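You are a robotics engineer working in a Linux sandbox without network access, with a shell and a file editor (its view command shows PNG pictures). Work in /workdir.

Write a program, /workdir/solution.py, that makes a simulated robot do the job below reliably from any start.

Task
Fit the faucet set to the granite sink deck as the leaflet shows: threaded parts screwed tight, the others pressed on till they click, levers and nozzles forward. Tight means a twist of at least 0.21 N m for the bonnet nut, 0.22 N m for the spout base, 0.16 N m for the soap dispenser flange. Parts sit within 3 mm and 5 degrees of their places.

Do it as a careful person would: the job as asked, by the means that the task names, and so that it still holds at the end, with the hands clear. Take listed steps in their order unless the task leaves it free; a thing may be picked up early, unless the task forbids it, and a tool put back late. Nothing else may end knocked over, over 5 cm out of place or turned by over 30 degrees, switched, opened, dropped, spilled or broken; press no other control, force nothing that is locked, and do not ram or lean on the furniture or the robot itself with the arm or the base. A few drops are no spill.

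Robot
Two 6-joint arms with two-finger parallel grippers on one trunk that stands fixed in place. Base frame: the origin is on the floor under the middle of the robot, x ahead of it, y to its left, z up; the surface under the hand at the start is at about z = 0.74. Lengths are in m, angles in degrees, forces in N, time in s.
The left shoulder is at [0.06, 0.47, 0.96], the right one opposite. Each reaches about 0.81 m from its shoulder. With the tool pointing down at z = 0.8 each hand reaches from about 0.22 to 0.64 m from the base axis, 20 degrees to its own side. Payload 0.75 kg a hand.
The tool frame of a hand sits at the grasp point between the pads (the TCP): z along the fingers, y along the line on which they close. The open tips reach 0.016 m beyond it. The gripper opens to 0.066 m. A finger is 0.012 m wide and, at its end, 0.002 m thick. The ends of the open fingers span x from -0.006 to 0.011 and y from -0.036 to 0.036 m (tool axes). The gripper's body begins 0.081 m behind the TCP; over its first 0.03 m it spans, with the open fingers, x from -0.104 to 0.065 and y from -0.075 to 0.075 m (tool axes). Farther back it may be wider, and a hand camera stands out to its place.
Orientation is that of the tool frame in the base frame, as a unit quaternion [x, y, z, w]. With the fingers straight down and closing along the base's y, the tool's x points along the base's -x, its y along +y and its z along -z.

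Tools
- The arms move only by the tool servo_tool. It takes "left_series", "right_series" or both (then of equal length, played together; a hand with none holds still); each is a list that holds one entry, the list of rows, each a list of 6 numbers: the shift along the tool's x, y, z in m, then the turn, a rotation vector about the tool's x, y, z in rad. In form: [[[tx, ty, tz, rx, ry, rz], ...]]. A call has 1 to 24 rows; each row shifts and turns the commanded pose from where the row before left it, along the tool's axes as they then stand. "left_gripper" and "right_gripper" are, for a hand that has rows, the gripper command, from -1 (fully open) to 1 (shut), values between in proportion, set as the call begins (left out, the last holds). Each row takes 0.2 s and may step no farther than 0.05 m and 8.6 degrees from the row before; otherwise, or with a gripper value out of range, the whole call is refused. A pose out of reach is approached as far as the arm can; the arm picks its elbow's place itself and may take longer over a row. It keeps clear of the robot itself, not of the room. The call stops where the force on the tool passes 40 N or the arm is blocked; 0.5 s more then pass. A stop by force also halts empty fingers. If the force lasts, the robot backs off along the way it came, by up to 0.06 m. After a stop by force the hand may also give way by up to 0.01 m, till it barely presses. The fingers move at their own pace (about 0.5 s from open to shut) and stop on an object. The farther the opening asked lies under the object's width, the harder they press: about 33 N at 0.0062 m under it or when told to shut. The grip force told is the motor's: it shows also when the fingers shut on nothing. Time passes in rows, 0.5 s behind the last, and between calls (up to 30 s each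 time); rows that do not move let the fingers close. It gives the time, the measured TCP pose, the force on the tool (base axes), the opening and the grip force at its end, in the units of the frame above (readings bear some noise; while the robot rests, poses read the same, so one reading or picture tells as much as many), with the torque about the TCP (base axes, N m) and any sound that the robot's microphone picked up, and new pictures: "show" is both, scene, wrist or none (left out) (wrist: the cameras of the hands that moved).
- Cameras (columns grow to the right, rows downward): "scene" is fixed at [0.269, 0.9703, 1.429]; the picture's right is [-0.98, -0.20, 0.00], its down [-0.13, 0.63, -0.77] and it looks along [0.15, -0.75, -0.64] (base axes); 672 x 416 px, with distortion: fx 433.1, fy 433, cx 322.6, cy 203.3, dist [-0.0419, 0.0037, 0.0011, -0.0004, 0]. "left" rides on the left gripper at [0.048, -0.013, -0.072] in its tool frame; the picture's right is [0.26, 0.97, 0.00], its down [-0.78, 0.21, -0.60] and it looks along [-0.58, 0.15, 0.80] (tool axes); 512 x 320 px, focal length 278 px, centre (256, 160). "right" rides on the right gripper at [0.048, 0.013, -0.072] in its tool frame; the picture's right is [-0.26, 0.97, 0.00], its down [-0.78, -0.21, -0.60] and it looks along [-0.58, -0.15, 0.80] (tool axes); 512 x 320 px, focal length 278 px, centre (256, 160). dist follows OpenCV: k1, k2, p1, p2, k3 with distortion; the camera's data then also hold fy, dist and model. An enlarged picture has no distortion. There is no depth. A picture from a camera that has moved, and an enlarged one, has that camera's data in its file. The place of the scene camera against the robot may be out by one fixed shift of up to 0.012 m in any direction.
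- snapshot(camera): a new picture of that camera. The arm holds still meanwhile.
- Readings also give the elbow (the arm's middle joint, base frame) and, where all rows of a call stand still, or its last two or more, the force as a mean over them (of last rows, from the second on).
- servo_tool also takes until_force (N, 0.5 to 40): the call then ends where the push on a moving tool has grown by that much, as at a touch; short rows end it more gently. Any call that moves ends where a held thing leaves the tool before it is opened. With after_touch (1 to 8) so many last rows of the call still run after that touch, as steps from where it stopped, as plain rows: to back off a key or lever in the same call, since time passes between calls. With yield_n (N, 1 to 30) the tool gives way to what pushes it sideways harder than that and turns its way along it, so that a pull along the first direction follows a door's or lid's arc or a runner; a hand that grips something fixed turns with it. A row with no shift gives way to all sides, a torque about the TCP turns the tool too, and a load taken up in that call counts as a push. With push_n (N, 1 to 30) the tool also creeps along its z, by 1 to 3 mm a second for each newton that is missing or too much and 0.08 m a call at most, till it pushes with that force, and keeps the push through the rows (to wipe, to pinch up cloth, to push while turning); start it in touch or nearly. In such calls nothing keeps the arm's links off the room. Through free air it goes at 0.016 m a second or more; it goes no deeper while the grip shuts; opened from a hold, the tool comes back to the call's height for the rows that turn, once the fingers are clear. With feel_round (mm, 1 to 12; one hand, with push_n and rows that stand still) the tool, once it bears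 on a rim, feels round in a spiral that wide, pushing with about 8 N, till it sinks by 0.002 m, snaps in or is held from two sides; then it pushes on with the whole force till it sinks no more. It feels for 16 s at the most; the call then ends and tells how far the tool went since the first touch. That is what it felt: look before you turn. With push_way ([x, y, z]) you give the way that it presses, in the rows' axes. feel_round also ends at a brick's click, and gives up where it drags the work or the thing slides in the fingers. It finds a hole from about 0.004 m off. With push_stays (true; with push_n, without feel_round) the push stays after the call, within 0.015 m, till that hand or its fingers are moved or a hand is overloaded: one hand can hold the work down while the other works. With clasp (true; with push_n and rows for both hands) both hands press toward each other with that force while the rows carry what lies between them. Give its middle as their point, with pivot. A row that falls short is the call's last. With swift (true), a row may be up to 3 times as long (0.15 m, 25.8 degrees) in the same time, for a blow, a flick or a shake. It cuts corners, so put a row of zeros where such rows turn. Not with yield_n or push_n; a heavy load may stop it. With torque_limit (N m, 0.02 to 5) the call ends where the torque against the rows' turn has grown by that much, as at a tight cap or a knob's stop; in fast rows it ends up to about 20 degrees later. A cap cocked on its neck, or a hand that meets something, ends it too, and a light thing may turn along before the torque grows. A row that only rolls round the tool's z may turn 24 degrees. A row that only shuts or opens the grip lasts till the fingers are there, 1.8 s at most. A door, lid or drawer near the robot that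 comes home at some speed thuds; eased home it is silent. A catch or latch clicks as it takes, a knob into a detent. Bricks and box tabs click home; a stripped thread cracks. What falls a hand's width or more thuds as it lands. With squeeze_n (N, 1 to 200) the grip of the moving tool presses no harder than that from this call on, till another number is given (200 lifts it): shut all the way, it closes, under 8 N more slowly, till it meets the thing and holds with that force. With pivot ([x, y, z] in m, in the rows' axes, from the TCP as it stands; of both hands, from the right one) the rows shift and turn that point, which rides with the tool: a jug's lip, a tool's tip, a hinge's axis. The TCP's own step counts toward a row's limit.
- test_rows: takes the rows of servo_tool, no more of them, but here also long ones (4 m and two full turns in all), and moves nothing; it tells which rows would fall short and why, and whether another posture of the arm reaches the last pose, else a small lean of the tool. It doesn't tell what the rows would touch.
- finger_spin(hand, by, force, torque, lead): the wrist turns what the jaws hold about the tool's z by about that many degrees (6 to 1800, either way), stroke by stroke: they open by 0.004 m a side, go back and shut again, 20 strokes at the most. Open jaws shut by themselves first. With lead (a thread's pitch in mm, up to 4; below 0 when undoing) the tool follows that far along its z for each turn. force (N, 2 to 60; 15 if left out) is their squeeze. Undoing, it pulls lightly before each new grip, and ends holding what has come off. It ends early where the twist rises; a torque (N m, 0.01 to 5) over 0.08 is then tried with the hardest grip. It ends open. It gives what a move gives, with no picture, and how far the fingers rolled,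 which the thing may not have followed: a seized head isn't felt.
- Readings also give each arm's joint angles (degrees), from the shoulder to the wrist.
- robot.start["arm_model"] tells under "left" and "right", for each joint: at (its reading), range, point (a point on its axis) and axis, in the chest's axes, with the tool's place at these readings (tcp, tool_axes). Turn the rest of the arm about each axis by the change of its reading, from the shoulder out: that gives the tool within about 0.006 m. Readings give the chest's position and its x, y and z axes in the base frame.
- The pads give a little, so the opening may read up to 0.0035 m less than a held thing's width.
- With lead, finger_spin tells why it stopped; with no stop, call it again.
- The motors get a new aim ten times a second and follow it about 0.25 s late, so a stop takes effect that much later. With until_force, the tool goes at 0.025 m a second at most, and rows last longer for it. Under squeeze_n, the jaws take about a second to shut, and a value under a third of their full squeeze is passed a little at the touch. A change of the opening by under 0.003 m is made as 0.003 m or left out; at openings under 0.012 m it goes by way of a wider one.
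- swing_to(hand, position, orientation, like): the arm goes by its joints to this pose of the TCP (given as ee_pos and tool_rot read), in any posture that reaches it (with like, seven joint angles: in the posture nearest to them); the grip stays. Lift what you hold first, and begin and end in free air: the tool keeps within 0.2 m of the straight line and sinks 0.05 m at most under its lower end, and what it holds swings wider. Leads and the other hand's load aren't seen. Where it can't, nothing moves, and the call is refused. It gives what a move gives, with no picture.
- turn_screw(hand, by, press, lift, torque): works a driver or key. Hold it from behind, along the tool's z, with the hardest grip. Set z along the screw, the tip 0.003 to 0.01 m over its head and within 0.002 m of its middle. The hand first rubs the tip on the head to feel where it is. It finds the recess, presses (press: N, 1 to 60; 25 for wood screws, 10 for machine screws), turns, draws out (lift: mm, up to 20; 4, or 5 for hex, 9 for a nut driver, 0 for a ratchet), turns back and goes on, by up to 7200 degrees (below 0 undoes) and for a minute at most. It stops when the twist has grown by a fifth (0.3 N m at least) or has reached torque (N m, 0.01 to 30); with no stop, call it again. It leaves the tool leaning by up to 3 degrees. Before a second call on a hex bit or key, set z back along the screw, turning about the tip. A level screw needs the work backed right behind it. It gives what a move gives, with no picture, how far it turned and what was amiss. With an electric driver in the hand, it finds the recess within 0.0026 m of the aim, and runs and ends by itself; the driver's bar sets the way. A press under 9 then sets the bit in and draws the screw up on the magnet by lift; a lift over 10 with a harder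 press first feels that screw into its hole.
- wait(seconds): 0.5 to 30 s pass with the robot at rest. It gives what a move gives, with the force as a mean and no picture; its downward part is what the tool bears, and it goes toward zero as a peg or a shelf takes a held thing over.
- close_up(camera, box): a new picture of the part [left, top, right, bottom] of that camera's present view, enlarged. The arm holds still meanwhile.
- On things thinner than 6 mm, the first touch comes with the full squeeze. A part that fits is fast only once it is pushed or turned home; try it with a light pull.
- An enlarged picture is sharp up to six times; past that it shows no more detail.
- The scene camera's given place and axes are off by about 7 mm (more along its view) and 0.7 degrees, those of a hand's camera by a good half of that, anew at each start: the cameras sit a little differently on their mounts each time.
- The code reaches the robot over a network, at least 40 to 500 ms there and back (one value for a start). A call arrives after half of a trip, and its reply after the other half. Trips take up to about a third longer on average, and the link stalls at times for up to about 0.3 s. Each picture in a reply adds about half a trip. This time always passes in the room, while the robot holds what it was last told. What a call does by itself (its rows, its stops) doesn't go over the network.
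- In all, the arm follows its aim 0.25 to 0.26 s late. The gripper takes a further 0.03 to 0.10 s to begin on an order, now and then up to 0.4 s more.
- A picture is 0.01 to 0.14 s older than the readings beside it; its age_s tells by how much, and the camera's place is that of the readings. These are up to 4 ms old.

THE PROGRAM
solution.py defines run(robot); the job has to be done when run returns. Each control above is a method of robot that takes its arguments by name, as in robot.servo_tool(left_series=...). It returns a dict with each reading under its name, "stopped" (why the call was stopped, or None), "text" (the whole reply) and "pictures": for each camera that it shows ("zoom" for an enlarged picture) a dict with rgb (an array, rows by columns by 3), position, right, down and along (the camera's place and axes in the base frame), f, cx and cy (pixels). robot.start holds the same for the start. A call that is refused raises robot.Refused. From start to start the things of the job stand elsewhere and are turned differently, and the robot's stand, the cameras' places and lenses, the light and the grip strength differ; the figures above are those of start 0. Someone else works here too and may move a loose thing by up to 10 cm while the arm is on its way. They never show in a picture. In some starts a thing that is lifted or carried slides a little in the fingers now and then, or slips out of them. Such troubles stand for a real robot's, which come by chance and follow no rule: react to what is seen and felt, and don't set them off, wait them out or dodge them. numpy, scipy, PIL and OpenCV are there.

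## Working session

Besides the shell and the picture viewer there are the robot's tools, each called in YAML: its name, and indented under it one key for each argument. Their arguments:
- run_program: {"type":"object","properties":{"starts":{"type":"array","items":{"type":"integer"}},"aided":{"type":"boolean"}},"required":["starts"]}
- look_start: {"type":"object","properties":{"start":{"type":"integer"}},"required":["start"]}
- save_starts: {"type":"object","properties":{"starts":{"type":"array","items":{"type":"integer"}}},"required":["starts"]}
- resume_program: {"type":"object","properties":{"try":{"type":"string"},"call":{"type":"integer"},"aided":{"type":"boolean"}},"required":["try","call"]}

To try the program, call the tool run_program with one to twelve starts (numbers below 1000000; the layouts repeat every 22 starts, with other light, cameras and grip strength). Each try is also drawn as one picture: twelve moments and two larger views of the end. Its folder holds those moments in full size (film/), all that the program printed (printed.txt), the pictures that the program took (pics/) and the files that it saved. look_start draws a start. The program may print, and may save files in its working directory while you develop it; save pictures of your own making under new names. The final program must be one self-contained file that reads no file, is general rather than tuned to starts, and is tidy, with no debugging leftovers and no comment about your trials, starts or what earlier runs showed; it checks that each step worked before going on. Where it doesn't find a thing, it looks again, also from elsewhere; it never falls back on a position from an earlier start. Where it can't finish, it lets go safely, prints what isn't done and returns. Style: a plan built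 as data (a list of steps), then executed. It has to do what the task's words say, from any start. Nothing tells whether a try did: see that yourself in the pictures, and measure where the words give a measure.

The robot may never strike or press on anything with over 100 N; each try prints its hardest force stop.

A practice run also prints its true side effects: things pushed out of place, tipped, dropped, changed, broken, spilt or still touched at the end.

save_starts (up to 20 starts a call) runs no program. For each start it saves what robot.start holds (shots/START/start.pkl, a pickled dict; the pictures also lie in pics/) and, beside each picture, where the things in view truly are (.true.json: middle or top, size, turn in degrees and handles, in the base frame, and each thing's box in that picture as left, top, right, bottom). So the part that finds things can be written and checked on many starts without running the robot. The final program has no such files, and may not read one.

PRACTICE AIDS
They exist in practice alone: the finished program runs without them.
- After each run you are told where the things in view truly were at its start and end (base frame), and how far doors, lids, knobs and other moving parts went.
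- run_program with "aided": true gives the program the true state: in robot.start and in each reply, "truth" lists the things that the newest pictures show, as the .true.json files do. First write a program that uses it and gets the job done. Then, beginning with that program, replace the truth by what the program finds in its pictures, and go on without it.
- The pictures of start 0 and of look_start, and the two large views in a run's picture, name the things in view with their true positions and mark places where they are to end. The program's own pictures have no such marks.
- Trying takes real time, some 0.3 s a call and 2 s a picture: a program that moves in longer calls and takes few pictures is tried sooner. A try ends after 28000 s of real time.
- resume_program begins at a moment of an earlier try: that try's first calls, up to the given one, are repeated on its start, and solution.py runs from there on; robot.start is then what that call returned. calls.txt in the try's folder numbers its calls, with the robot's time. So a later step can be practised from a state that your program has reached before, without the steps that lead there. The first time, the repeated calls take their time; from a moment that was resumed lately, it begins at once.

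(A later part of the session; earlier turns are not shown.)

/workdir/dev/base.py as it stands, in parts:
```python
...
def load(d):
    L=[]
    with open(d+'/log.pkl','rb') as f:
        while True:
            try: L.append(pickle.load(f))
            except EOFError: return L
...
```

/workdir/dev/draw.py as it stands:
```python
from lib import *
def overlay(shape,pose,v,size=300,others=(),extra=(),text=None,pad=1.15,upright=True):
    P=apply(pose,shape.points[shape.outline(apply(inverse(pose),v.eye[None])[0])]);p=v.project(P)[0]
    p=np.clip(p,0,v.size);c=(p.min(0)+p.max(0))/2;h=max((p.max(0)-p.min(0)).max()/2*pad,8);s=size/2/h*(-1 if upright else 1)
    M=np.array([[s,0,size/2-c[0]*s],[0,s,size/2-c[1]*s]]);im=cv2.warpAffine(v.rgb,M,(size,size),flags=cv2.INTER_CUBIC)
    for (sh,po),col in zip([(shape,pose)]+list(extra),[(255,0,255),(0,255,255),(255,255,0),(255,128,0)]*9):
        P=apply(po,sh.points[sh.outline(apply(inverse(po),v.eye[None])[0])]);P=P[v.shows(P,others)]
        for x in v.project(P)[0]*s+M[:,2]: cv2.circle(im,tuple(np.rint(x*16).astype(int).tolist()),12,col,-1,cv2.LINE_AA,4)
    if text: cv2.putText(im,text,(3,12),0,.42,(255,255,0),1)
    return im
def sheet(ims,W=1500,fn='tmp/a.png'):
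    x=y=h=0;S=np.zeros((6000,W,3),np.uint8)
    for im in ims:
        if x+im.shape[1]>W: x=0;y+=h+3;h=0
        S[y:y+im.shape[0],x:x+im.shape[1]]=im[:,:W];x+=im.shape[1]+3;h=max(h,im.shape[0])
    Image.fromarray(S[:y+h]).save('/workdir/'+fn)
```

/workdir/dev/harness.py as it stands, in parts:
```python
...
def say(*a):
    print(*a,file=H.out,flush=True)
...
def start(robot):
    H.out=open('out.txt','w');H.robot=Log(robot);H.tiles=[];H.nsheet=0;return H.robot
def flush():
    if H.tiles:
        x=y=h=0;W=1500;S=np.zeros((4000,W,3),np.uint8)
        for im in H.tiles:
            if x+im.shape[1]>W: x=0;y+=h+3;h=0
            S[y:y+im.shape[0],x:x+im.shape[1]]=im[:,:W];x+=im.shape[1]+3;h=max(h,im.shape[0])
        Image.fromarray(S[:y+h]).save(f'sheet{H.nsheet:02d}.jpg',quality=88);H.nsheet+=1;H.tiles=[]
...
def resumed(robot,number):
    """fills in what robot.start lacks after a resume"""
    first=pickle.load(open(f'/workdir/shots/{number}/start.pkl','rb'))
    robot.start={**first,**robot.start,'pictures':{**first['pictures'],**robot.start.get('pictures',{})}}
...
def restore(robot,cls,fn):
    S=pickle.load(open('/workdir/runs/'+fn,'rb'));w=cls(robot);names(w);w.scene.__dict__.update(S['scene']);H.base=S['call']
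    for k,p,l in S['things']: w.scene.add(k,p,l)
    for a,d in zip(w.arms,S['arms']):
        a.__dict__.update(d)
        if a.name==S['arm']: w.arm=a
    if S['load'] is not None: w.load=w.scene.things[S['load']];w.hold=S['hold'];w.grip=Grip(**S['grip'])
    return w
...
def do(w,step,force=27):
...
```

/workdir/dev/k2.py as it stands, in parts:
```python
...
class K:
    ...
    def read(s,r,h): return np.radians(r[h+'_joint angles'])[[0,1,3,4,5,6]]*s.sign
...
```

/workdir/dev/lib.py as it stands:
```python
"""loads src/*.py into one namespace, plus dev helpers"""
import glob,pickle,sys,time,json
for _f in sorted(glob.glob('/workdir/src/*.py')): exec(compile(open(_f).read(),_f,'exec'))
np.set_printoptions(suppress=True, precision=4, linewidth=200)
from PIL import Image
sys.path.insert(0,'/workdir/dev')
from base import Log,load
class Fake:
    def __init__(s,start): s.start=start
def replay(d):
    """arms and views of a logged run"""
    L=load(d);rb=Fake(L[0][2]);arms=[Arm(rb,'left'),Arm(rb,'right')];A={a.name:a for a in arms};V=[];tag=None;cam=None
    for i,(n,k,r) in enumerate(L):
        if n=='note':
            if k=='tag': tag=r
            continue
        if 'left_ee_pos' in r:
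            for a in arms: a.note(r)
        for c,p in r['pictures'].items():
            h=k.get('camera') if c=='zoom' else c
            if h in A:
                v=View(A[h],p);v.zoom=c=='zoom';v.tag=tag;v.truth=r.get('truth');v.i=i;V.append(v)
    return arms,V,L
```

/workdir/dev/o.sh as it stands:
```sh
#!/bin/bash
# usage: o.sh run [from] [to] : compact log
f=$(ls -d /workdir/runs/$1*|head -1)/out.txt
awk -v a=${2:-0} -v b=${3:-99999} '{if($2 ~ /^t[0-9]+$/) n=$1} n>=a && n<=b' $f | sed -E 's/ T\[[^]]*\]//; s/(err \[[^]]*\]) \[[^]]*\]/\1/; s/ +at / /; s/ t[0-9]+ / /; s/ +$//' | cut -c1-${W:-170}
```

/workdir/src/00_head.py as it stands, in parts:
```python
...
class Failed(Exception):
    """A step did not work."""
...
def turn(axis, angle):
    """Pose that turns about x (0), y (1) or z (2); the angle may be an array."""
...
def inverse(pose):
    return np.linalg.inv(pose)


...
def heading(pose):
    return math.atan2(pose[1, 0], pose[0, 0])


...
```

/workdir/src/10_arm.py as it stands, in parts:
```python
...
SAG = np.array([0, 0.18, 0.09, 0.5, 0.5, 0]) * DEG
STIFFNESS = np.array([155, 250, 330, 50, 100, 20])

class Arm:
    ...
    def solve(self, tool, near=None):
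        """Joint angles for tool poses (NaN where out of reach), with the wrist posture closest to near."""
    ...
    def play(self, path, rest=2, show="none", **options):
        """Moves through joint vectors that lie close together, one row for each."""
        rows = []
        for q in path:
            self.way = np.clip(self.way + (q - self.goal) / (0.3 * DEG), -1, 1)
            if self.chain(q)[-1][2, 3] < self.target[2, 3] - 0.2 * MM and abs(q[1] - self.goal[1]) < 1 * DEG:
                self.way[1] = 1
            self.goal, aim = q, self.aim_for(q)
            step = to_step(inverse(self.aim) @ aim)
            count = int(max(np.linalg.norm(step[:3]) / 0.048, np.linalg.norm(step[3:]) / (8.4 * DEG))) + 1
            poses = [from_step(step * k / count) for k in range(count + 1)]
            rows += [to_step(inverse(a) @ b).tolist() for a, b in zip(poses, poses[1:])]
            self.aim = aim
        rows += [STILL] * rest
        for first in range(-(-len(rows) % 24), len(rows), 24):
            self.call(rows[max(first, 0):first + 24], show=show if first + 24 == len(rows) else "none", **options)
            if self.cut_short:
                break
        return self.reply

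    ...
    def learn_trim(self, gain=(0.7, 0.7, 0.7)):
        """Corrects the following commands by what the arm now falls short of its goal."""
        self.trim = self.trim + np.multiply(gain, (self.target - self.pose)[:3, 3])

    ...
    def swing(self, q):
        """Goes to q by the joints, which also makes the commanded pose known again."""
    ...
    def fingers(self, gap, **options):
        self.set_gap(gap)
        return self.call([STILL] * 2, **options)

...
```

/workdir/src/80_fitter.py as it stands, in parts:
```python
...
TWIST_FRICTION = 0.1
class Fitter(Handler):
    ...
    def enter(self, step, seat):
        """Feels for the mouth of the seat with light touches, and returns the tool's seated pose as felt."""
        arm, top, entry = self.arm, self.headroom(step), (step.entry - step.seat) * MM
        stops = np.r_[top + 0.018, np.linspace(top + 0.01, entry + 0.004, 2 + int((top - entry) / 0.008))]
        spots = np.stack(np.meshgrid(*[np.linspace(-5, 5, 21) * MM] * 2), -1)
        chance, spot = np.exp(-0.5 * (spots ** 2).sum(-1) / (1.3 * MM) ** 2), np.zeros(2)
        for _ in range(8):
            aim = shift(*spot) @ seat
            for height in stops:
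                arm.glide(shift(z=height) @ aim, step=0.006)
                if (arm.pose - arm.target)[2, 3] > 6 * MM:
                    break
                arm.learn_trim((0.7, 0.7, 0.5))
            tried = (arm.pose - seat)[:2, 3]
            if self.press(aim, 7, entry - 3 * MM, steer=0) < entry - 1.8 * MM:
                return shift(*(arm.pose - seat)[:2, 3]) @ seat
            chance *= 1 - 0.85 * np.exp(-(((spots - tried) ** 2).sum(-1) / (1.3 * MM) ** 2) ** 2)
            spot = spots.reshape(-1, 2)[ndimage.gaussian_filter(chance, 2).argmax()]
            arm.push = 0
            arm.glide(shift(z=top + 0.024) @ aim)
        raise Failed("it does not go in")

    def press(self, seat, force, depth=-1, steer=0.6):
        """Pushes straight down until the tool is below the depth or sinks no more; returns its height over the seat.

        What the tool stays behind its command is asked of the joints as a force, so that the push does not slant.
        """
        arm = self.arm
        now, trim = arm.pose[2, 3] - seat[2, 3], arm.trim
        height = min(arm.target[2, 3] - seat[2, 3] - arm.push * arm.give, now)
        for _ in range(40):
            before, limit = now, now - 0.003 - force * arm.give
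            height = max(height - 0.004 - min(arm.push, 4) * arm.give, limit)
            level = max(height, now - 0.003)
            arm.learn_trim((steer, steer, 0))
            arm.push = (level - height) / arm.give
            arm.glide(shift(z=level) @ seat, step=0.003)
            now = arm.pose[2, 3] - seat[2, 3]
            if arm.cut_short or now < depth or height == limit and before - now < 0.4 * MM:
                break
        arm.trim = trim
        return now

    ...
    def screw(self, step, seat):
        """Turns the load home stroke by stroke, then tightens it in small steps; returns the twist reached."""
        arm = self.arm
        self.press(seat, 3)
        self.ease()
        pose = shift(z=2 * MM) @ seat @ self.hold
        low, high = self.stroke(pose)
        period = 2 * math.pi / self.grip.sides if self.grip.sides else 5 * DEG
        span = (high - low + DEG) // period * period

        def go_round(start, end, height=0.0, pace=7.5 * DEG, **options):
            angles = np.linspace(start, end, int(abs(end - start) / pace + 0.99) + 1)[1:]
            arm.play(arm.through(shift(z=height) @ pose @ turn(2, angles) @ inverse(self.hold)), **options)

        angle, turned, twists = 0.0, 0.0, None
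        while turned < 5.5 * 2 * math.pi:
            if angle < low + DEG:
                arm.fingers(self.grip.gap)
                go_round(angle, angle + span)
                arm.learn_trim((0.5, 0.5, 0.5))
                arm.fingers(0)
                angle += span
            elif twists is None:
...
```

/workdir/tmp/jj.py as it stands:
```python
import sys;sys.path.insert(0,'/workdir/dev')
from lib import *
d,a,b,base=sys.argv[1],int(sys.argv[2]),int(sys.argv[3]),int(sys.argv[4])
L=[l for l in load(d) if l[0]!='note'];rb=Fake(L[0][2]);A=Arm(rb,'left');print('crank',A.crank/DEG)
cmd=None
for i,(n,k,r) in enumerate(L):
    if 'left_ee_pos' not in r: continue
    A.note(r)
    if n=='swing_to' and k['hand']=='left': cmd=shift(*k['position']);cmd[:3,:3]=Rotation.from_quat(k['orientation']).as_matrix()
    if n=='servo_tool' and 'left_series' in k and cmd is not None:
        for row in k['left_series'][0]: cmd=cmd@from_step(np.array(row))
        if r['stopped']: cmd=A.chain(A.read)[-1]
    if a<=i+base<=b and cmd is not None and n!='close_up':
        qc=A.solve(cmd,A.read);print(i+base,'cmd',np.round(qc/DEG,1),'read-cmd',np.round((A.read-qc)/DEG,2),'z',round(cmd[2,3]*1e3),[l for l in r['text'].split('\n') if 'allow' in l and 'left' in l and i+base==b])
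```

```bash
cd /workdir; sed -i "s/^cmd=None/cmd=np.eye(4)/" tmp/jj.py; python tmp/jj.py runs/021_start1 257 270 179 | cut -c1-120; python tmp/jj.py runs/021_start1 352 369 179 | cut -c1-120
```

```text
crank 11.221760664198735
257 cmd [-33.7  50.3  56.5  17.4  46.3 -43.6] read-cmd [-0.  0.  0.  0. -0. -0.] z 847 []
258 cmd [-33.2  49.3  57.6  16.   44.1 -39.8] read-cmd [-0.12  0.87 -0.72  0.32  1.34 -2.01] z 854 []
259 cmd [-32.8  46.3  58.7  14.2  42.5 -35.6] read-cmd [-0.02  3.09 -0.36  0.32  0.81 -1.85] z 882 []
260 cmd [-32.3  45.7  59.7  12.2  41.1 -31.3] read-cmd [-0.01  3.08 -0.05  0.63  0.21 -2.11] z 884 []
261 cmd [-31.7  45.3  60.5  10.   39.9 -26.7] read-cmd [ 0.    3.14 -0.21  0.53  0.22 -1.78] z 884 []
262 cmd [-31.2  45.   61.2   7.6  38.8 -21.9] read-cmd [-0.1   3.32 -0.62  0.92  0.61 -2.15] z 884 []
263 cmd [-30.7  44.7  61.7   5.   38.  -17. ] read-cmd [-0.02  3.3  -0.59  0.57  0.37 -1.39] z 885 []
264 cmd [-30.1  44.5  62.1   2.4  37.4 -11.9] read-cmd [-0.05  3.13 -0.25  0.65  0.08 -1.78] z 885 []
265 cmd [-29.6  44.4  62.3  -0.4  37.   -6.7] read-cmd [-0.11  3.   -0.01  1.03 -0.05 -2.86] z 886 []
266 cmd [-29.   44.4  62.4  -3.3  36.9  -1.5] read-cmd [ 0.02  2.98 -0.07  0.35  0.11 -2.3 ] z 886 []
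267 cmd [-29.   44.4  62.4  -3.3  36.9  -1.5] read-cmd [ 0.02  2.94  0.01  0.25  0.1  -2.2 ] z 886 []
268 cmd [-29.   44.4  62.4  -3.3  36.9  -1.5] read-cmd [ 0.03  1.54 -0.03  0.25  0.07 -1.2 ] z 886 []
269 cmd [-29.   41.1  59.   -3.3  43.3  -1.5] read-cmd [-0.01  1.63  0.43  0.65 -0.15 -1.11] z 935 []
270 cmd [-29.   41.1  59.   -3.3  43.3  -1.5] read-cmd [-0.03  1.53  0.45  0.65 -0.14 -1.11] z 935 ["left joints allow a
crank 11.221760664198735
352 cmd [-26.6  63.7  32.7 -38.   56.2  59.7] read-cmd [-0.21  0.85 -0.16  0.75  0.46 -0.4 ] z 864 []
353 cmd [-26.6  63.7  32.7 -38.   56.2  59.7] read-cmd [-0.2   1.53 -1.47  1.13  0.96 -1.1 ] z 864 []
354 cmd [-39.4  53.9  51.8  21.6  35.9 -40.3] read-cmd [ 0.14  0.92 -0.31 -0.47  0.97  0.31] z 859 []
355 cmd [-39.4  53.9  51.8  21.6  35.9 -40.3] read-cmd [ 0.06  1.01 -0.42  0.22  1.03 -0.49] z 859 []
356 cmd [-26.6  63.5  33.2 -38.2  56.   59.9] read-cmd [-0.34  0.16  0.93  0.66 -0.66 -0.52] z 864 []
357 cmd [-26.6  63.5  33.2 -38.2  56.   59.9] read-cmd [-0.15  1.12 -0.45  0.77  0.34 -0.72] z 864 []
358 cmd [-39.4  53.8  52.1  21.7  35.8 -40.4] read-cmd [ 0.11  0.72  0.36 -0.28  0.42  0.24] z 858 []
359 cmd [-39.4  53.8  52.1  21.7  35.8 -40.4] read-cmd [ 0.04  0.88 -0.02  0.13  0.88 -0.26] z 858 []
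360 cmd [-26.5  63.6  32.9 -38.1  56.1  59.8] read-cmd [-0.24  0.12  1.52  0.51 -0.72 -0.11] z 864 []
361 cmd [-26.5  63.6  32.9 -38.1  56.1  59.8] read-cmd [-0.17  0.93  0.01  0.7   0.07 -0.71] z 864 []
362 cmd [-39.4  53.9  52.   21.6  35.9 -40.3] read-cmd [ 0.06  0.82  0.25 -0.11  0.45 -0.06] z 858 []
363 cmd [-39.4  53.9  52.   21.6  35.9 -40.3] read-cmd [ 0.05  1.03 -0.27 -0.11  1.03 -0.06] z 858 []
364 cmd [-27.8  60.4  41.  -35.8  49.   54.2] read-cmd [-0. -0.  0. -0. -0.  0.] z 852 []
365 cmd [-27.1  61.   38.  -37.5  51.8  57.5] read-cmd [-0.4  -0.09  1.91  0.74 -1.24 -2.1 ] z 864 []
366 cmd [-27.1  61.   38.  -37.5  51.8  57.5] read-cmd [-0.37 -0.03  1.8   0.65 -1.13 -2.  ] z 864 []
367 cmd [-27.1  61.   38.  -37.5  51.8  57.5] read-cmd [-0.15  0.13  0.46  0.26 -0.39 -0.8 ] z 864 []
368 cmd [-27.1  55.8  34.5 -35.1  56.9  53.2] read-cmd [-0.07  0.73  2.08  0.26 -1.02 -0.7 ] z 941 []
369 cmd [-27.1  55.8  34.5 -35.1  56.9  53.2] read-cmd [-0.06  0.69  2.01  0.27 -1.02 -0.7 ] z 941 ["left joints allow a
```

```bash
cd /workdir
python - <<'EOF'
p='/workdir/src/10_arm.py';s=open(p).read()
a=s.index("            self.way = np.clip");b=s.index("            self.goal, aim = q")
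s=s[:a]+'''            self.way = np.clip(self.way + (q - self.goal) / REVERSAL, -1, 1)
            if self.push:
                self.way[1:3] = 1
'''+s[b:]
s=s.replace("STIFFNESS = np","REVERSAL = np.array([0.3, 0.08, 0.3, 0.3, 0.3, 0.3]) * DEG\nSTIFFNESS = np")
open(p,'w').write(s)
p='/workdir/src/80_fitter.py';s=open(p).read()
s=s.replace("entry - 3 * MM, steer=0)","entry - 3 * MM)").replace("depth=-1, steer=0.6)","depth=-1)").replace("(steer, steer, 0)","(0.55, 0.55, 0)")
s=s.replace("arm.push = (level - height) / arm.give","arm.push = (level - height) / arm.give + 0.1")
a=s.index("        angle, turned, twists = 0.0");
s=s[:a]+'''        def regrip(start, end):
            arm.fingers(self.grip.gap)
            if not arm.aim_known:
                arm.swing(arm.solve(pose @ turn(2, start) @ inverse(self.hold), arm.goal))
            go_round(start, end)
            arm.learn_trim((0.5, 0.5, 0.5))
            arm.fingers(0)
            return end

        angle, turned, twists = 0.0, 0.0, None
        while turned < 5.5 * 2 * math.pi:
            if angle < low + DEG or not arm.aim_known:
                angle = regrip(angle, angle + (high - angle + DEG) // period * period)
            elif twists is None:
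                go_round(angle, low, -1.5 * MM, 6 * DEG, rest=0, torque_limit=0.15)
                reached = heading(inverse(pose) @ arm.pose @ self.hold) if arm.cut_short else low
                angle, turned, twists = reached, turned + max(angle - reached, 5 * DEG), [] if arm.cut_short else None
            else:
                go_round(angle, angle - 3 * DEG, -MM, rest=1)
                angle, twists = angle - 3 * DEG, twists + [arm.torque[2] - TWIST_FRICTION]
                if twists[-1] > 1.7 * step.twist or len(twists) > 12 and max(twists) > 1.15 * step.twist:
                    return max(twists)
                if len(twists) > 12:
                    twists = None
        raise Failed("the thread does not take")
'''
s=s.replace("        span = (high - low + DEG) // period * period\n","")
s=s.replace("int(abs(end - start) / pace + 0.99) + 1)[1:]","int(abs(end - start) / pace) + 2)[1:]")
open(p,'w').write(s)
EOF
cat > solution.py <<'EOF'
import sys; sys.path.insert(0,'/workdir/dev')
from harness import *
def run(robot):
    resumed(robot,1);robot=start(robot);w=restore(robot,Fitter,'021_start1/snap_5.pkl');sc=w.scene
    try:
        for step in PLAN[6:16]: do(w,step)
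    except Failed as e: say('FAILED',e)
    finally: flush()
EOF
```

```text
(no output)
```

resume_program:
  try: "021_start1"
  call: 438
  aided: true

```text
start 1: the program ran to its end; ended at 1589 s after 284 calls; force stops 0; side effects: fs hot button is still touched; picture: runs/022_start1/film.png
truly, at the start (base frame, m): granite sink deck middle [0.626, 0.106, 0.791], turned -91.0 degrees; red faucet cartridge middle [0.556, -0.235, 0.796], turned -91.0 degrees; handle escutcheon middle [0.396, 0.408, 0.758], turned 118.0 degrees; blue faucet cartridge middle [0.555, -0.291, 0.796], turned -91.0 degrees; handle escutcheon middle [0.435, -0.36, 0.758], turned -175.0 degrees; spout gasket middle [0.439, -0.26, 0.787], turned -91.0 degrees; soap pump middle [0.735, -0.301, 0.748], turned -171.0 degrees; side sprayer middle [0.478, 0.211, 0.754], turned -79.0 degrees; bonnet nut middle [0.366, 0.273, 0.748], turned -64.0 degrees; hot lever handle middle [0.489, 0.269, 0.756], turned -88.0 degrees; red index button middle [0.5, -0.233, 0.779], turned -91.0 degrees; bonnet nut middle [0.501, 0.094, 0.748], turned 143.0 degrees; cold lever handle middle [0.4, -0.049, 0.756], turned -63.0 degrees; blue index button middle [0.499, -0.289, 0.779], turned -91.0 degrees; spout base middle [0.455, -0.155, 0.76], turned 161.0 degrees; gooseneck spout middle [0.676, 0.423, 0.848], turned -90.0 degrees
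truly, at the end (base frame, m): granite sink deck middle [0.626, 0.106, 0.791], turned -91.0 degrees; handle escutcheon middle [0.626, 0.066, 0.826], turned 124.0 degrees; handle escutcheon middle [0.629, 0.226, 0.826], turned -38.0 degrees; soap pump middle [0.735, -0.301, 0.748], turned -171.0 degrees; side sprayer middle [0.478, 0.211, 0.754], turned -79.0 degrees; hot lever handle middle [0.604, 0.228, 0.861], turned -93.0 degrees; red index button middle [0.632, 0.225, 0.909], turned -43.0 degrees; cold lever handle middle [0.6, 0.068, 0.861], turned -94.0 degrees; blue index button middle [0.625, 0.066, 0.879], turned -88.0 degrees; spout base middle [0.627, 0.146, 0.831], turned 139.0 degrees; gooseneck spout middle [0.676, 0.423, 0.848], turned -90.0 degrees; soap dispenser flange middle [0.37, -0.157, 0.752], turned -172.0 degrees; soap pump head middle [0.391, 0.201, 0.751], turned -3.0 degrees; sprayer holder middle [0.578, -0.374, 0.76], turned 176.0 degrees; air gap cap middle [0.488, 0.375, 0.749], turned 88.0 degrees; air gap cover middle [0.376, 0.099, 0.761], turned 21.0 degrees
```

```bash
cd /workdir; W=200 dev/o.sh 022 | grep -vE "^[0-9]+ [lr] |^hold|^   fit"; grep -iE "click|crack|thud|sound|hear" runs/022_start1/out.txt | cut -c1-250| head; ls runs/022_start1 | xargs
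```

```text
STEP escutcheon cold valve
MOVE escutcheon left True 1.1 [618.6 71.8 802.2] tilt [0.63 -0.12 -0.77] real 798
ENTERED [-1.6 1.1 0.0] [19.1]
pressed to -6.3297943009703594
tool says seat -0.11968839363862838
CHECK escutcheon [-0.5 0.5 0.5] [-1.7 -0.3 177.8] seat 0.5
TRUTH [([0.626, 0.066, 0.826], [0.808, 0.844], 124.0, 0), ([0.435, -0.36, 0.758], [0.74, 0.776], -175.0, 0)]
SNAP 6 473
STEP escutcheon hot valve
MOVE escutcheon right False 3.8 [498.0 -2.0 736.2] tilt [0.22 0.26 -0.94] real 889
MOVE escutcheon left True 0.6 [621.7 231.8 802.2] tilt [0.34 -0.07 -0.94] real 916
ENTERED [-0.5 0.2 0.0] [23.7]
pressed to -11.613987385399426
tool says seat -8.093888519296044
CHECK escutcheon [0.1 -0.0 -0.4] [-0.0 -0.2 -49.1] seat -0.4
TRUTH [([0.626, 0.066, 0.826], [0.808, 0.844], 124.0, 0), ([0.629, 0.226, 0.826], [0.808, 0.844], -38.0, 0)]
SNAP 7 524
STEP cold lever cold valve
MOVE cold lever left True 1.2 [618.6 71.8 839.2] tilt [0.55 -0.33 -0.77] real 996
ENTERED [0.2 0.5 0.0] [14.5]
pressed to -3.261972316160655
tool says seat 35.443383473088254
CHECK cold lever [-0.0 -0.7 2.5] [0.6 -0.2 -0.4] seat 39.5
TRUTH [([0.489, 0.269, 0.756], [0.74, 0.772], -88.0, 0), ([0.601, 0.068, 0.861], [0.845, 0.877], -95.0, 0)]
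SNAP 8 553
STEP hot lever hot valve
MOVE hot lever left True 0.5 [621.7 231.8 839.2] tilt [0.34 0.05 -0.94] real 1073
ENTERED [-0.7 0.3 0.0] [12.9]
pressed to -10.250028262033585
tool says seat 28.06075137114913
CHECK hot lever [3.3 1.7 -3.7] [1.1 0.6 -1.0] seat 33.3
TRUTH [([0.604, 0.228, 0.861], [0.845, 0.877], -93.0, 0), ([0.6, 0.068, 0.861], [0.845, 0.877], -95.0, 0)]
SNAP 9 582
STEP blue button cold valve
MOVE blue button right False 4.6 [474.0 -38.0 736.2] tilt [0.32 0.12 -0.94] real 1150
MOVE blue button left True 1.4 [618.6 71.8 863.2] tilt [0.48 -0.42 -0.77] real 1176
ENTERED [-0.0 -0.5 0.0] [3.0]
pressed to -4.488328845441258
tool says seat 58.198815169885734
CHECK blue button [-0.1 -1.3 1.2] [0.0 1.0 -178.4] seat 62.2
TRUTH [([0.495, -0.234, 0.779], [0.77, 0.789], -92.0, 0), ([0.625, 0.066, 0.879], [0.87, 0.888], -88.0, 0)]
SNAP 10 630
STEP red button hot valve
MOVE red button right False 3.8 [438.0 -2.0 736.2] tilt [0.06 0.34 -0.94] real 1250
MOVE red button left True 0.6 [621.7 231.8 863.2] tilt [0.29 -0.18 -0.94] real 1275
FAILED it does not go in
546 t1251 l n3  at [617.4 72.7 869.3] err [-1.4 -0.7 1.6] [-0.4 -0.3 0.3] F[9 -8 24] T[0.08 -0.11 0.06] gap 27.2 push 27 heard: snap
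573 t1301 l n3  at [625.6 232.9 870.9] err [0.2 -1.1 -0.5] [-0.5 -0.5 0.2] F[10 -4 19] T[0.00 -0.36 0.04] gap 27.2 push 22 heard: snap
618 t1395 l n4  at [615.7 74.2 894.0] err [-0.8 0.4 -0.5] [0.1 -0.2 0.2] F[-6 5 8] T[-0.09 -0.18 0.03] gap 20.1 push 7 heard: pop
621 t1400 l n3  at [616.5 73.9 891.3] err [0.1 0.2 1.7] [0.1 -0.3 0.2] F[7 -4 20] T[0.02 0.00 -0.07] gap 20.1 push 22 heard: snap, snap
calls.txt film film.png log.pkl out.txt pics printed.txt sheet00.jpg sheet01.jpg snap_10.pkl snap_6.pkl snap_7.pkl snap_8.pkl snap_9.pkl solution.py
```

```bash
cd /workdir; grep -c heard runs/0[12]*/out.txt | xargs; python - <<'EOF'
import sys;sys.path.insert(0,'/workdir/dev')
from lib import *
L=[l for l in load('runs/022_start1') if l[0]!='note']
r=L[546-438][2];print(r.keys());print(r['text'])
EOF
dev/o.sh 022 452 470 | sed 's/ l n[0-9]*//' | grep -v fit;echo; dev/o.sh 022 511 521 | sed 's/ l n[0-9]*//' | grep -v fit; echo;  dev/o.sh 022 538 550 | sed 's/ l n[0-9]*//' | grep -v fit; echo; dev/o.sh 022 612 626 | sed 's/ l n[0-9]*//' | grep -v fit
```

```text
runs/010_start1/out.txt:0 runs/011_start1/out.txt:0 runs/012_start1/out.txt:0 runs/013_start1/out.txt:0 runs/014_start1/out.txt:0 runs/015_start1/out.txt:0 runs/016_start1/out.txt:0 runs/017_start1/out.txt:0 runs/018_start1/out.txt:0 runs/019_start1/out.txt:0 runs/020_start1/out.txt:0 runs/021_start1/out.txt:0 runs/022_start1/out.txt:4
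dict_keys(['stopped', 'text', 'time_s', 'left_ee_pos', 'left_tool_rot', 'left_wrist_force', 'left_mean force', 'left_torque', 'left_finger_gap', 'left_grip_force', 'left_joint angles', 'left_elbow', 'right_ee_pos', 'right_tool_rot', 'right_wrist_force', 'right_mean force', 'right_torque', 'right_finger_gap', 'right_grip_force', 'right_joint angles', 'right_elbow', "left joints allow a turn about the tool's z of", 'chest position', 'chest axes', 'heard', 'truth', 'pictures'])
time_s: 1250.8
left_ee_pos: [0.6218, 0.0687, 0.8807]
left_tool_rot: [0.187, 0.914, -0.119, 0.34]
left_wrist_force: [8.9, -8.8, 25.5]
left_mean force: [8.81, -7.93, 23.7]
left_torque: [0.08, -0.11, 0.06]
left_finger_gap: 0.0272
left_grip_force: 33.0
left_joint angles: [36.7, 49.8, 0.0, 55.6, -7.3, 32.8, 18.3]
left_elbow: [0.275, 0.31, 1.1081]
right_ee_pos: [0.2149, -0.5485, 1.1221]
right_tool_rot: [-0.011, 1.0, 0.001, 0.004]
right_wrist_force: [0.1, 0.8, 0.6]
right_mean force: [0.24, 0.02, 0.3]
right_torque: [-0.04, 0.01, 0.01]
right_finger_gap: 0.0615
right_grip_force: 0.1
right_joint angles: [-27.3, -33.7, 0.0, 108.4, 0.3, 105.0, -28.5]
right_elbow: [-0.044, -0.4159, 1.2429]
left joints allow a turn about the tool's z of: [190.0, -150.0]
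chest position: [-0.0001, -0.0004, 0.9601]
chest axes: [[1.0, 0.0, 0.0002], [0.0, 1.0, 0.0003], [-0.0002, -0.0003, 1.0]]
heard: snap
452 [618.5 73.3 895.3] err [0.1 1.4 -3.8] F[4 -4 2] gap 44.2
453 [619.1 73.2 890.5] err [0.8 1.2 0.3] F[3 -3 2] gap 44.2
454 [619.0 72.7 883.6] err [0.6 0.8 2.2] F[2 -2 2] gap 44.2
455 [617.9 72.3 873.8] err [-0.5 0.4 1.2] F[3 -3 2] gap 44.2
456 [618.4 71.6 865.2] err [0.0 -0.4 1.5] F[3 -3 2] gap 44.2
457 [616.7 72.3 858.7] err [-1.6 0.4 -3.5] F[3 -3 2] gap 44.2 push 1
458 [616.7 73.1 849.8] err [-1.6 1.1 -5.9] F[-4 4 1] gap 44.2 push 1
ENTERED [-1.6 1.1 0.0] [19.1]
459 [616.3 72.9 840.3] err [-0.5 -0.2 -6.5] F[4 -3 2] gap 44.2 push 2
460 [617.2 72.3 835.5] err [0.5 -0.8 -1.8] F[1 -1 3] gap 44.2 push 1
461 [616.8 72.3 831.5] err [0.1 -0.7 -1.0] F[-1 2 3] gap 44.2 push 2
462 [617.1 72.2 831.0] err [0.4 -0.8 2.5] F[3 -3 7] gap 44.2 push 4
463 [617.3 71.9 830.6] err [0.5 -1.2 2.6] F[8 -7 15] gap 43.9 push 10
464 [617.2 71.8 830.4] err [0.5 -1.3 2.8] F[10 -9 19] gap 43.9 push 15
465 [617.0 71.6 830.1] err [0.2 -1.5 2.8] F[16 -13 22] gap 43.9 push 21
466 [614.1 72.2 824.5] err [-2.6 -0.9 -2.7] F[17 -16 26] gap 43.9 push 26
467 [613.8 72.2 824.4] err [-2.9 -0.8 2.9] F[-4 3 24] gap 43.9 push 27
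pressed to -6.3297943009703594
468 [615.6 73.2 830.5] err [-1.1 0.1 7.1] F[1 -1 -3] gap 43.9
469 [615.7 73.0 830.6] err [-1.0 -0.0 7.2] F[6 -6 -2] gap 43.9
tool says seat -0.11968839363862838
470 [615.5 71.8 830.9] err [-1.2 -1.3 7.5] F[8 -7 -2] gap 61.9

511 [625.5 231.5 835.5] err [-0.1 -0.7 -3.6] F[1 0 5] gap 45.2 push 3
512 [626.1 231.5 834.9] err [0.5 -0.7 2.4] F[-6 2 12] gap 45.2 push 5
513 [626.0 231.5 834.5] err [0.5 -0.6 2.6] F[-1 1 15] gap 45.2 push 10
514 [626.2 231.3 833.1] err [0.6 -0.9 1.6] F[7 -3 20] gap 45.2 push 16
515 [625.6 231.4 830.7] err [0.0 -0.8 0.6] F[4 -3 20] gap 45.2 push 21
516 [623.6 231.8 823.9] err [-2.0 -0.4 -3.8] F[9 -5 23] gap 45.2 push 26
517 [623.8 231.7 823.4] err [-1.8 -0.5 2.5] F[-2 -0 31] gap 45.2 push 27
518 [623.8 231.7 823.1] err [-1.8 -0.5 2.7] F[-3 0 32] gap 45.2 push 27
pressed to -11.613987385399426
519 [625.2 231.4 826.6] err [-0.4 -0.8 4.5] F[-1 1 -2] gap 45.2
520 [625.3 231.4 826.6] err [-0.3 -0.8 4.5] F[7 -3 -1] gap 45.2
tool says seat -8.093888519296044
521 [625.8 231.8 827.4] err [0.2 -0.4 5.3] F[2 -0 -2] gap 61.2

538 [618.8 73.4 886.8] err [0.2 0.5 -1.9] F[2 -1 2] gap 27.2 push 1
ENTERED [0.2 0.5 0.0] [14.5]
539 [618.8 73.0 882.5] err [-0.1 -0.3 -1.4] F[4 -3 2] gap 27.2 push 2
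540 [618.4 73.4 875.7] err [-0.4 0.0 -3.8] F[-5 4 1] gap 27.2 push 3
541 [619.4 72.5 873.2] err [0.6 -0.9 0.6] F[1 -1 9] gap 27.2 push 5
542 [619.5 72.2 872.7] err [0.7 -1.1 2.5] F[6 -5 15] gap 27.2 push 9
543 [618.3 72.9 872.6] err [-0.5 -0.4 2.9] F[12 -9 19] gap 27.2 push 15
544 [618.1 73.0 871.6] err [-0.7 -0.3 2.0] F[9 -7 22] gap 27.2 push 20
545 [617.3 73.1 870.7] err [-1.5 -0.3 2.1] F[9 -7 22] gap 27.2 push 25
546 [617.4 72.7 869.3] err [-1.4 -0.7 1.6] F[9 -8 24] gap 27.2 push 27 heard: snap
547 [617.4 72.7 869.1] err [-1.4 -0.7 2.8] F[6 -6 26] gap 27.2 push 27
pressed to -3.261972316160655
548 [617.4 73.7 870.7] err [-1.4 0.3 2.6] F[-1 0 -5] gap 27.2
549 [617.4 73.7 870.8] err [-1.4 0.3 2.7] F[-0 1 -8] gap 27.2
tool says seat 35.443383473088254
550 [617.4 74.5 870.8] err [-1.5 1.2 2.7] F[-4 3 -3] gap 43.2

612 [617.5 76.4 919.5] err [1.1 2.1 -1.0] F[-13 8 -1] gap 20.4
613 [619.0 75.2 914.6] err [2.6 0.9 2.0] F[3 -2 3] gap 20.4
614 [616.6 75.0 906.9] err [0.1 0.7 0.4] F[4 -2 3] gap 20.4
615 [616.2 74.0 902.8] err [-0.2 -0.2 -1.1] F[3 -1 3] gap 20.4 push 1
616 [616.1 73.7 900.9] err [-0.3 -0.6 1.1] F[3 -1 4] gap 20.4 push 1
617 [616.4 73.7 897.5] err [-0.0 -0.5 -0.4] F[4 -2 5] gap 20.1 push 3
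ENTERED [-0.0 -0.5 0.0] [3.0]
618 [615.7 74.2 894.0] err [-0.8 0.4 -0.5] F[-6 5 8] gap 20.1 push 7 heard: pop
619 [616.2 73.4 893.7] err [-0.2 -0.4 2.7] F[-1 1 15] gap 20.1 push 11
620 [615.7 73.9 892.6] err [-0.7 0.1 1.9] F[-4 3 17] gap 20.1 push 17
621 [616.5 73.9 891.3] err [0.1 0.2 1.7] F[7 -4 20] gap 20.1 push 22 heard: snap, snap
622 [616.7 73.6 890.6] err [0.2 -0.1 2.3] F[8 -4 25] gap 20.1 push 27
623 [616.7 73.7 890.2] err [0.3 -0.1 2.6] F[8 -5 28] gap 20.1 push 27
624 [616.7 73.7 890.1] err [0.3 -0.1 2.9] F[7 -4 30] gap 20.1 push 27
pressed to -4.488328845441258
625 [616.1 74.8 891.7] err [-0.3 1.0 2.7] F[7 -4 -6] gap 20.1
626 [616.1 74.8 891.7] err [-0.3 1.0 2.7] F[7 -4 -8] gap 20.1
tool says seat 58.198815169885734
```

View /workdir/runs/022_start1/sheet01.jpg

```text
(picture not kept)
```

```bash
cd /workdir && wc -l src/*.py dev/*.py && cat solution.py
```

```text
   86 src/00_head.py
  220 src/10_arm.py
  191 src/15_shapes.py
  180 src/20_view.py
    1 src/25_tmp.py
  107 src/30_fit.py
   92 src/40_scene.py
  133 src/50_grasp.py
   83 src/60_route.py
  108 src/70_work.py
   38 src/75_plan.py
  154 src/80_fitter.py
   74 dev/ba.py
   48 dev/base.py
   16 dev/draw.py
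  111 dev/harness.py
   23 dev/joints.py
   31 dev/k2.py
   20 dev/kin.py
   23 dev/lib.py
   25 dev/rz.py
   19 dev/world1.py
 1783 total
import sys; sys.path.insert(0,'/workdir/dev')
from harness import *
def run(robot):
    resumed(robot,1);robot=start(robot);w=restore(robot,Fitter,'021_start1/snap_5.pkl');sc=w.scene
    try:
        for step in PLAN[6:16]: do(w,step)
    except Failed as e: say('FAILED',e)
    finally: flush()
```

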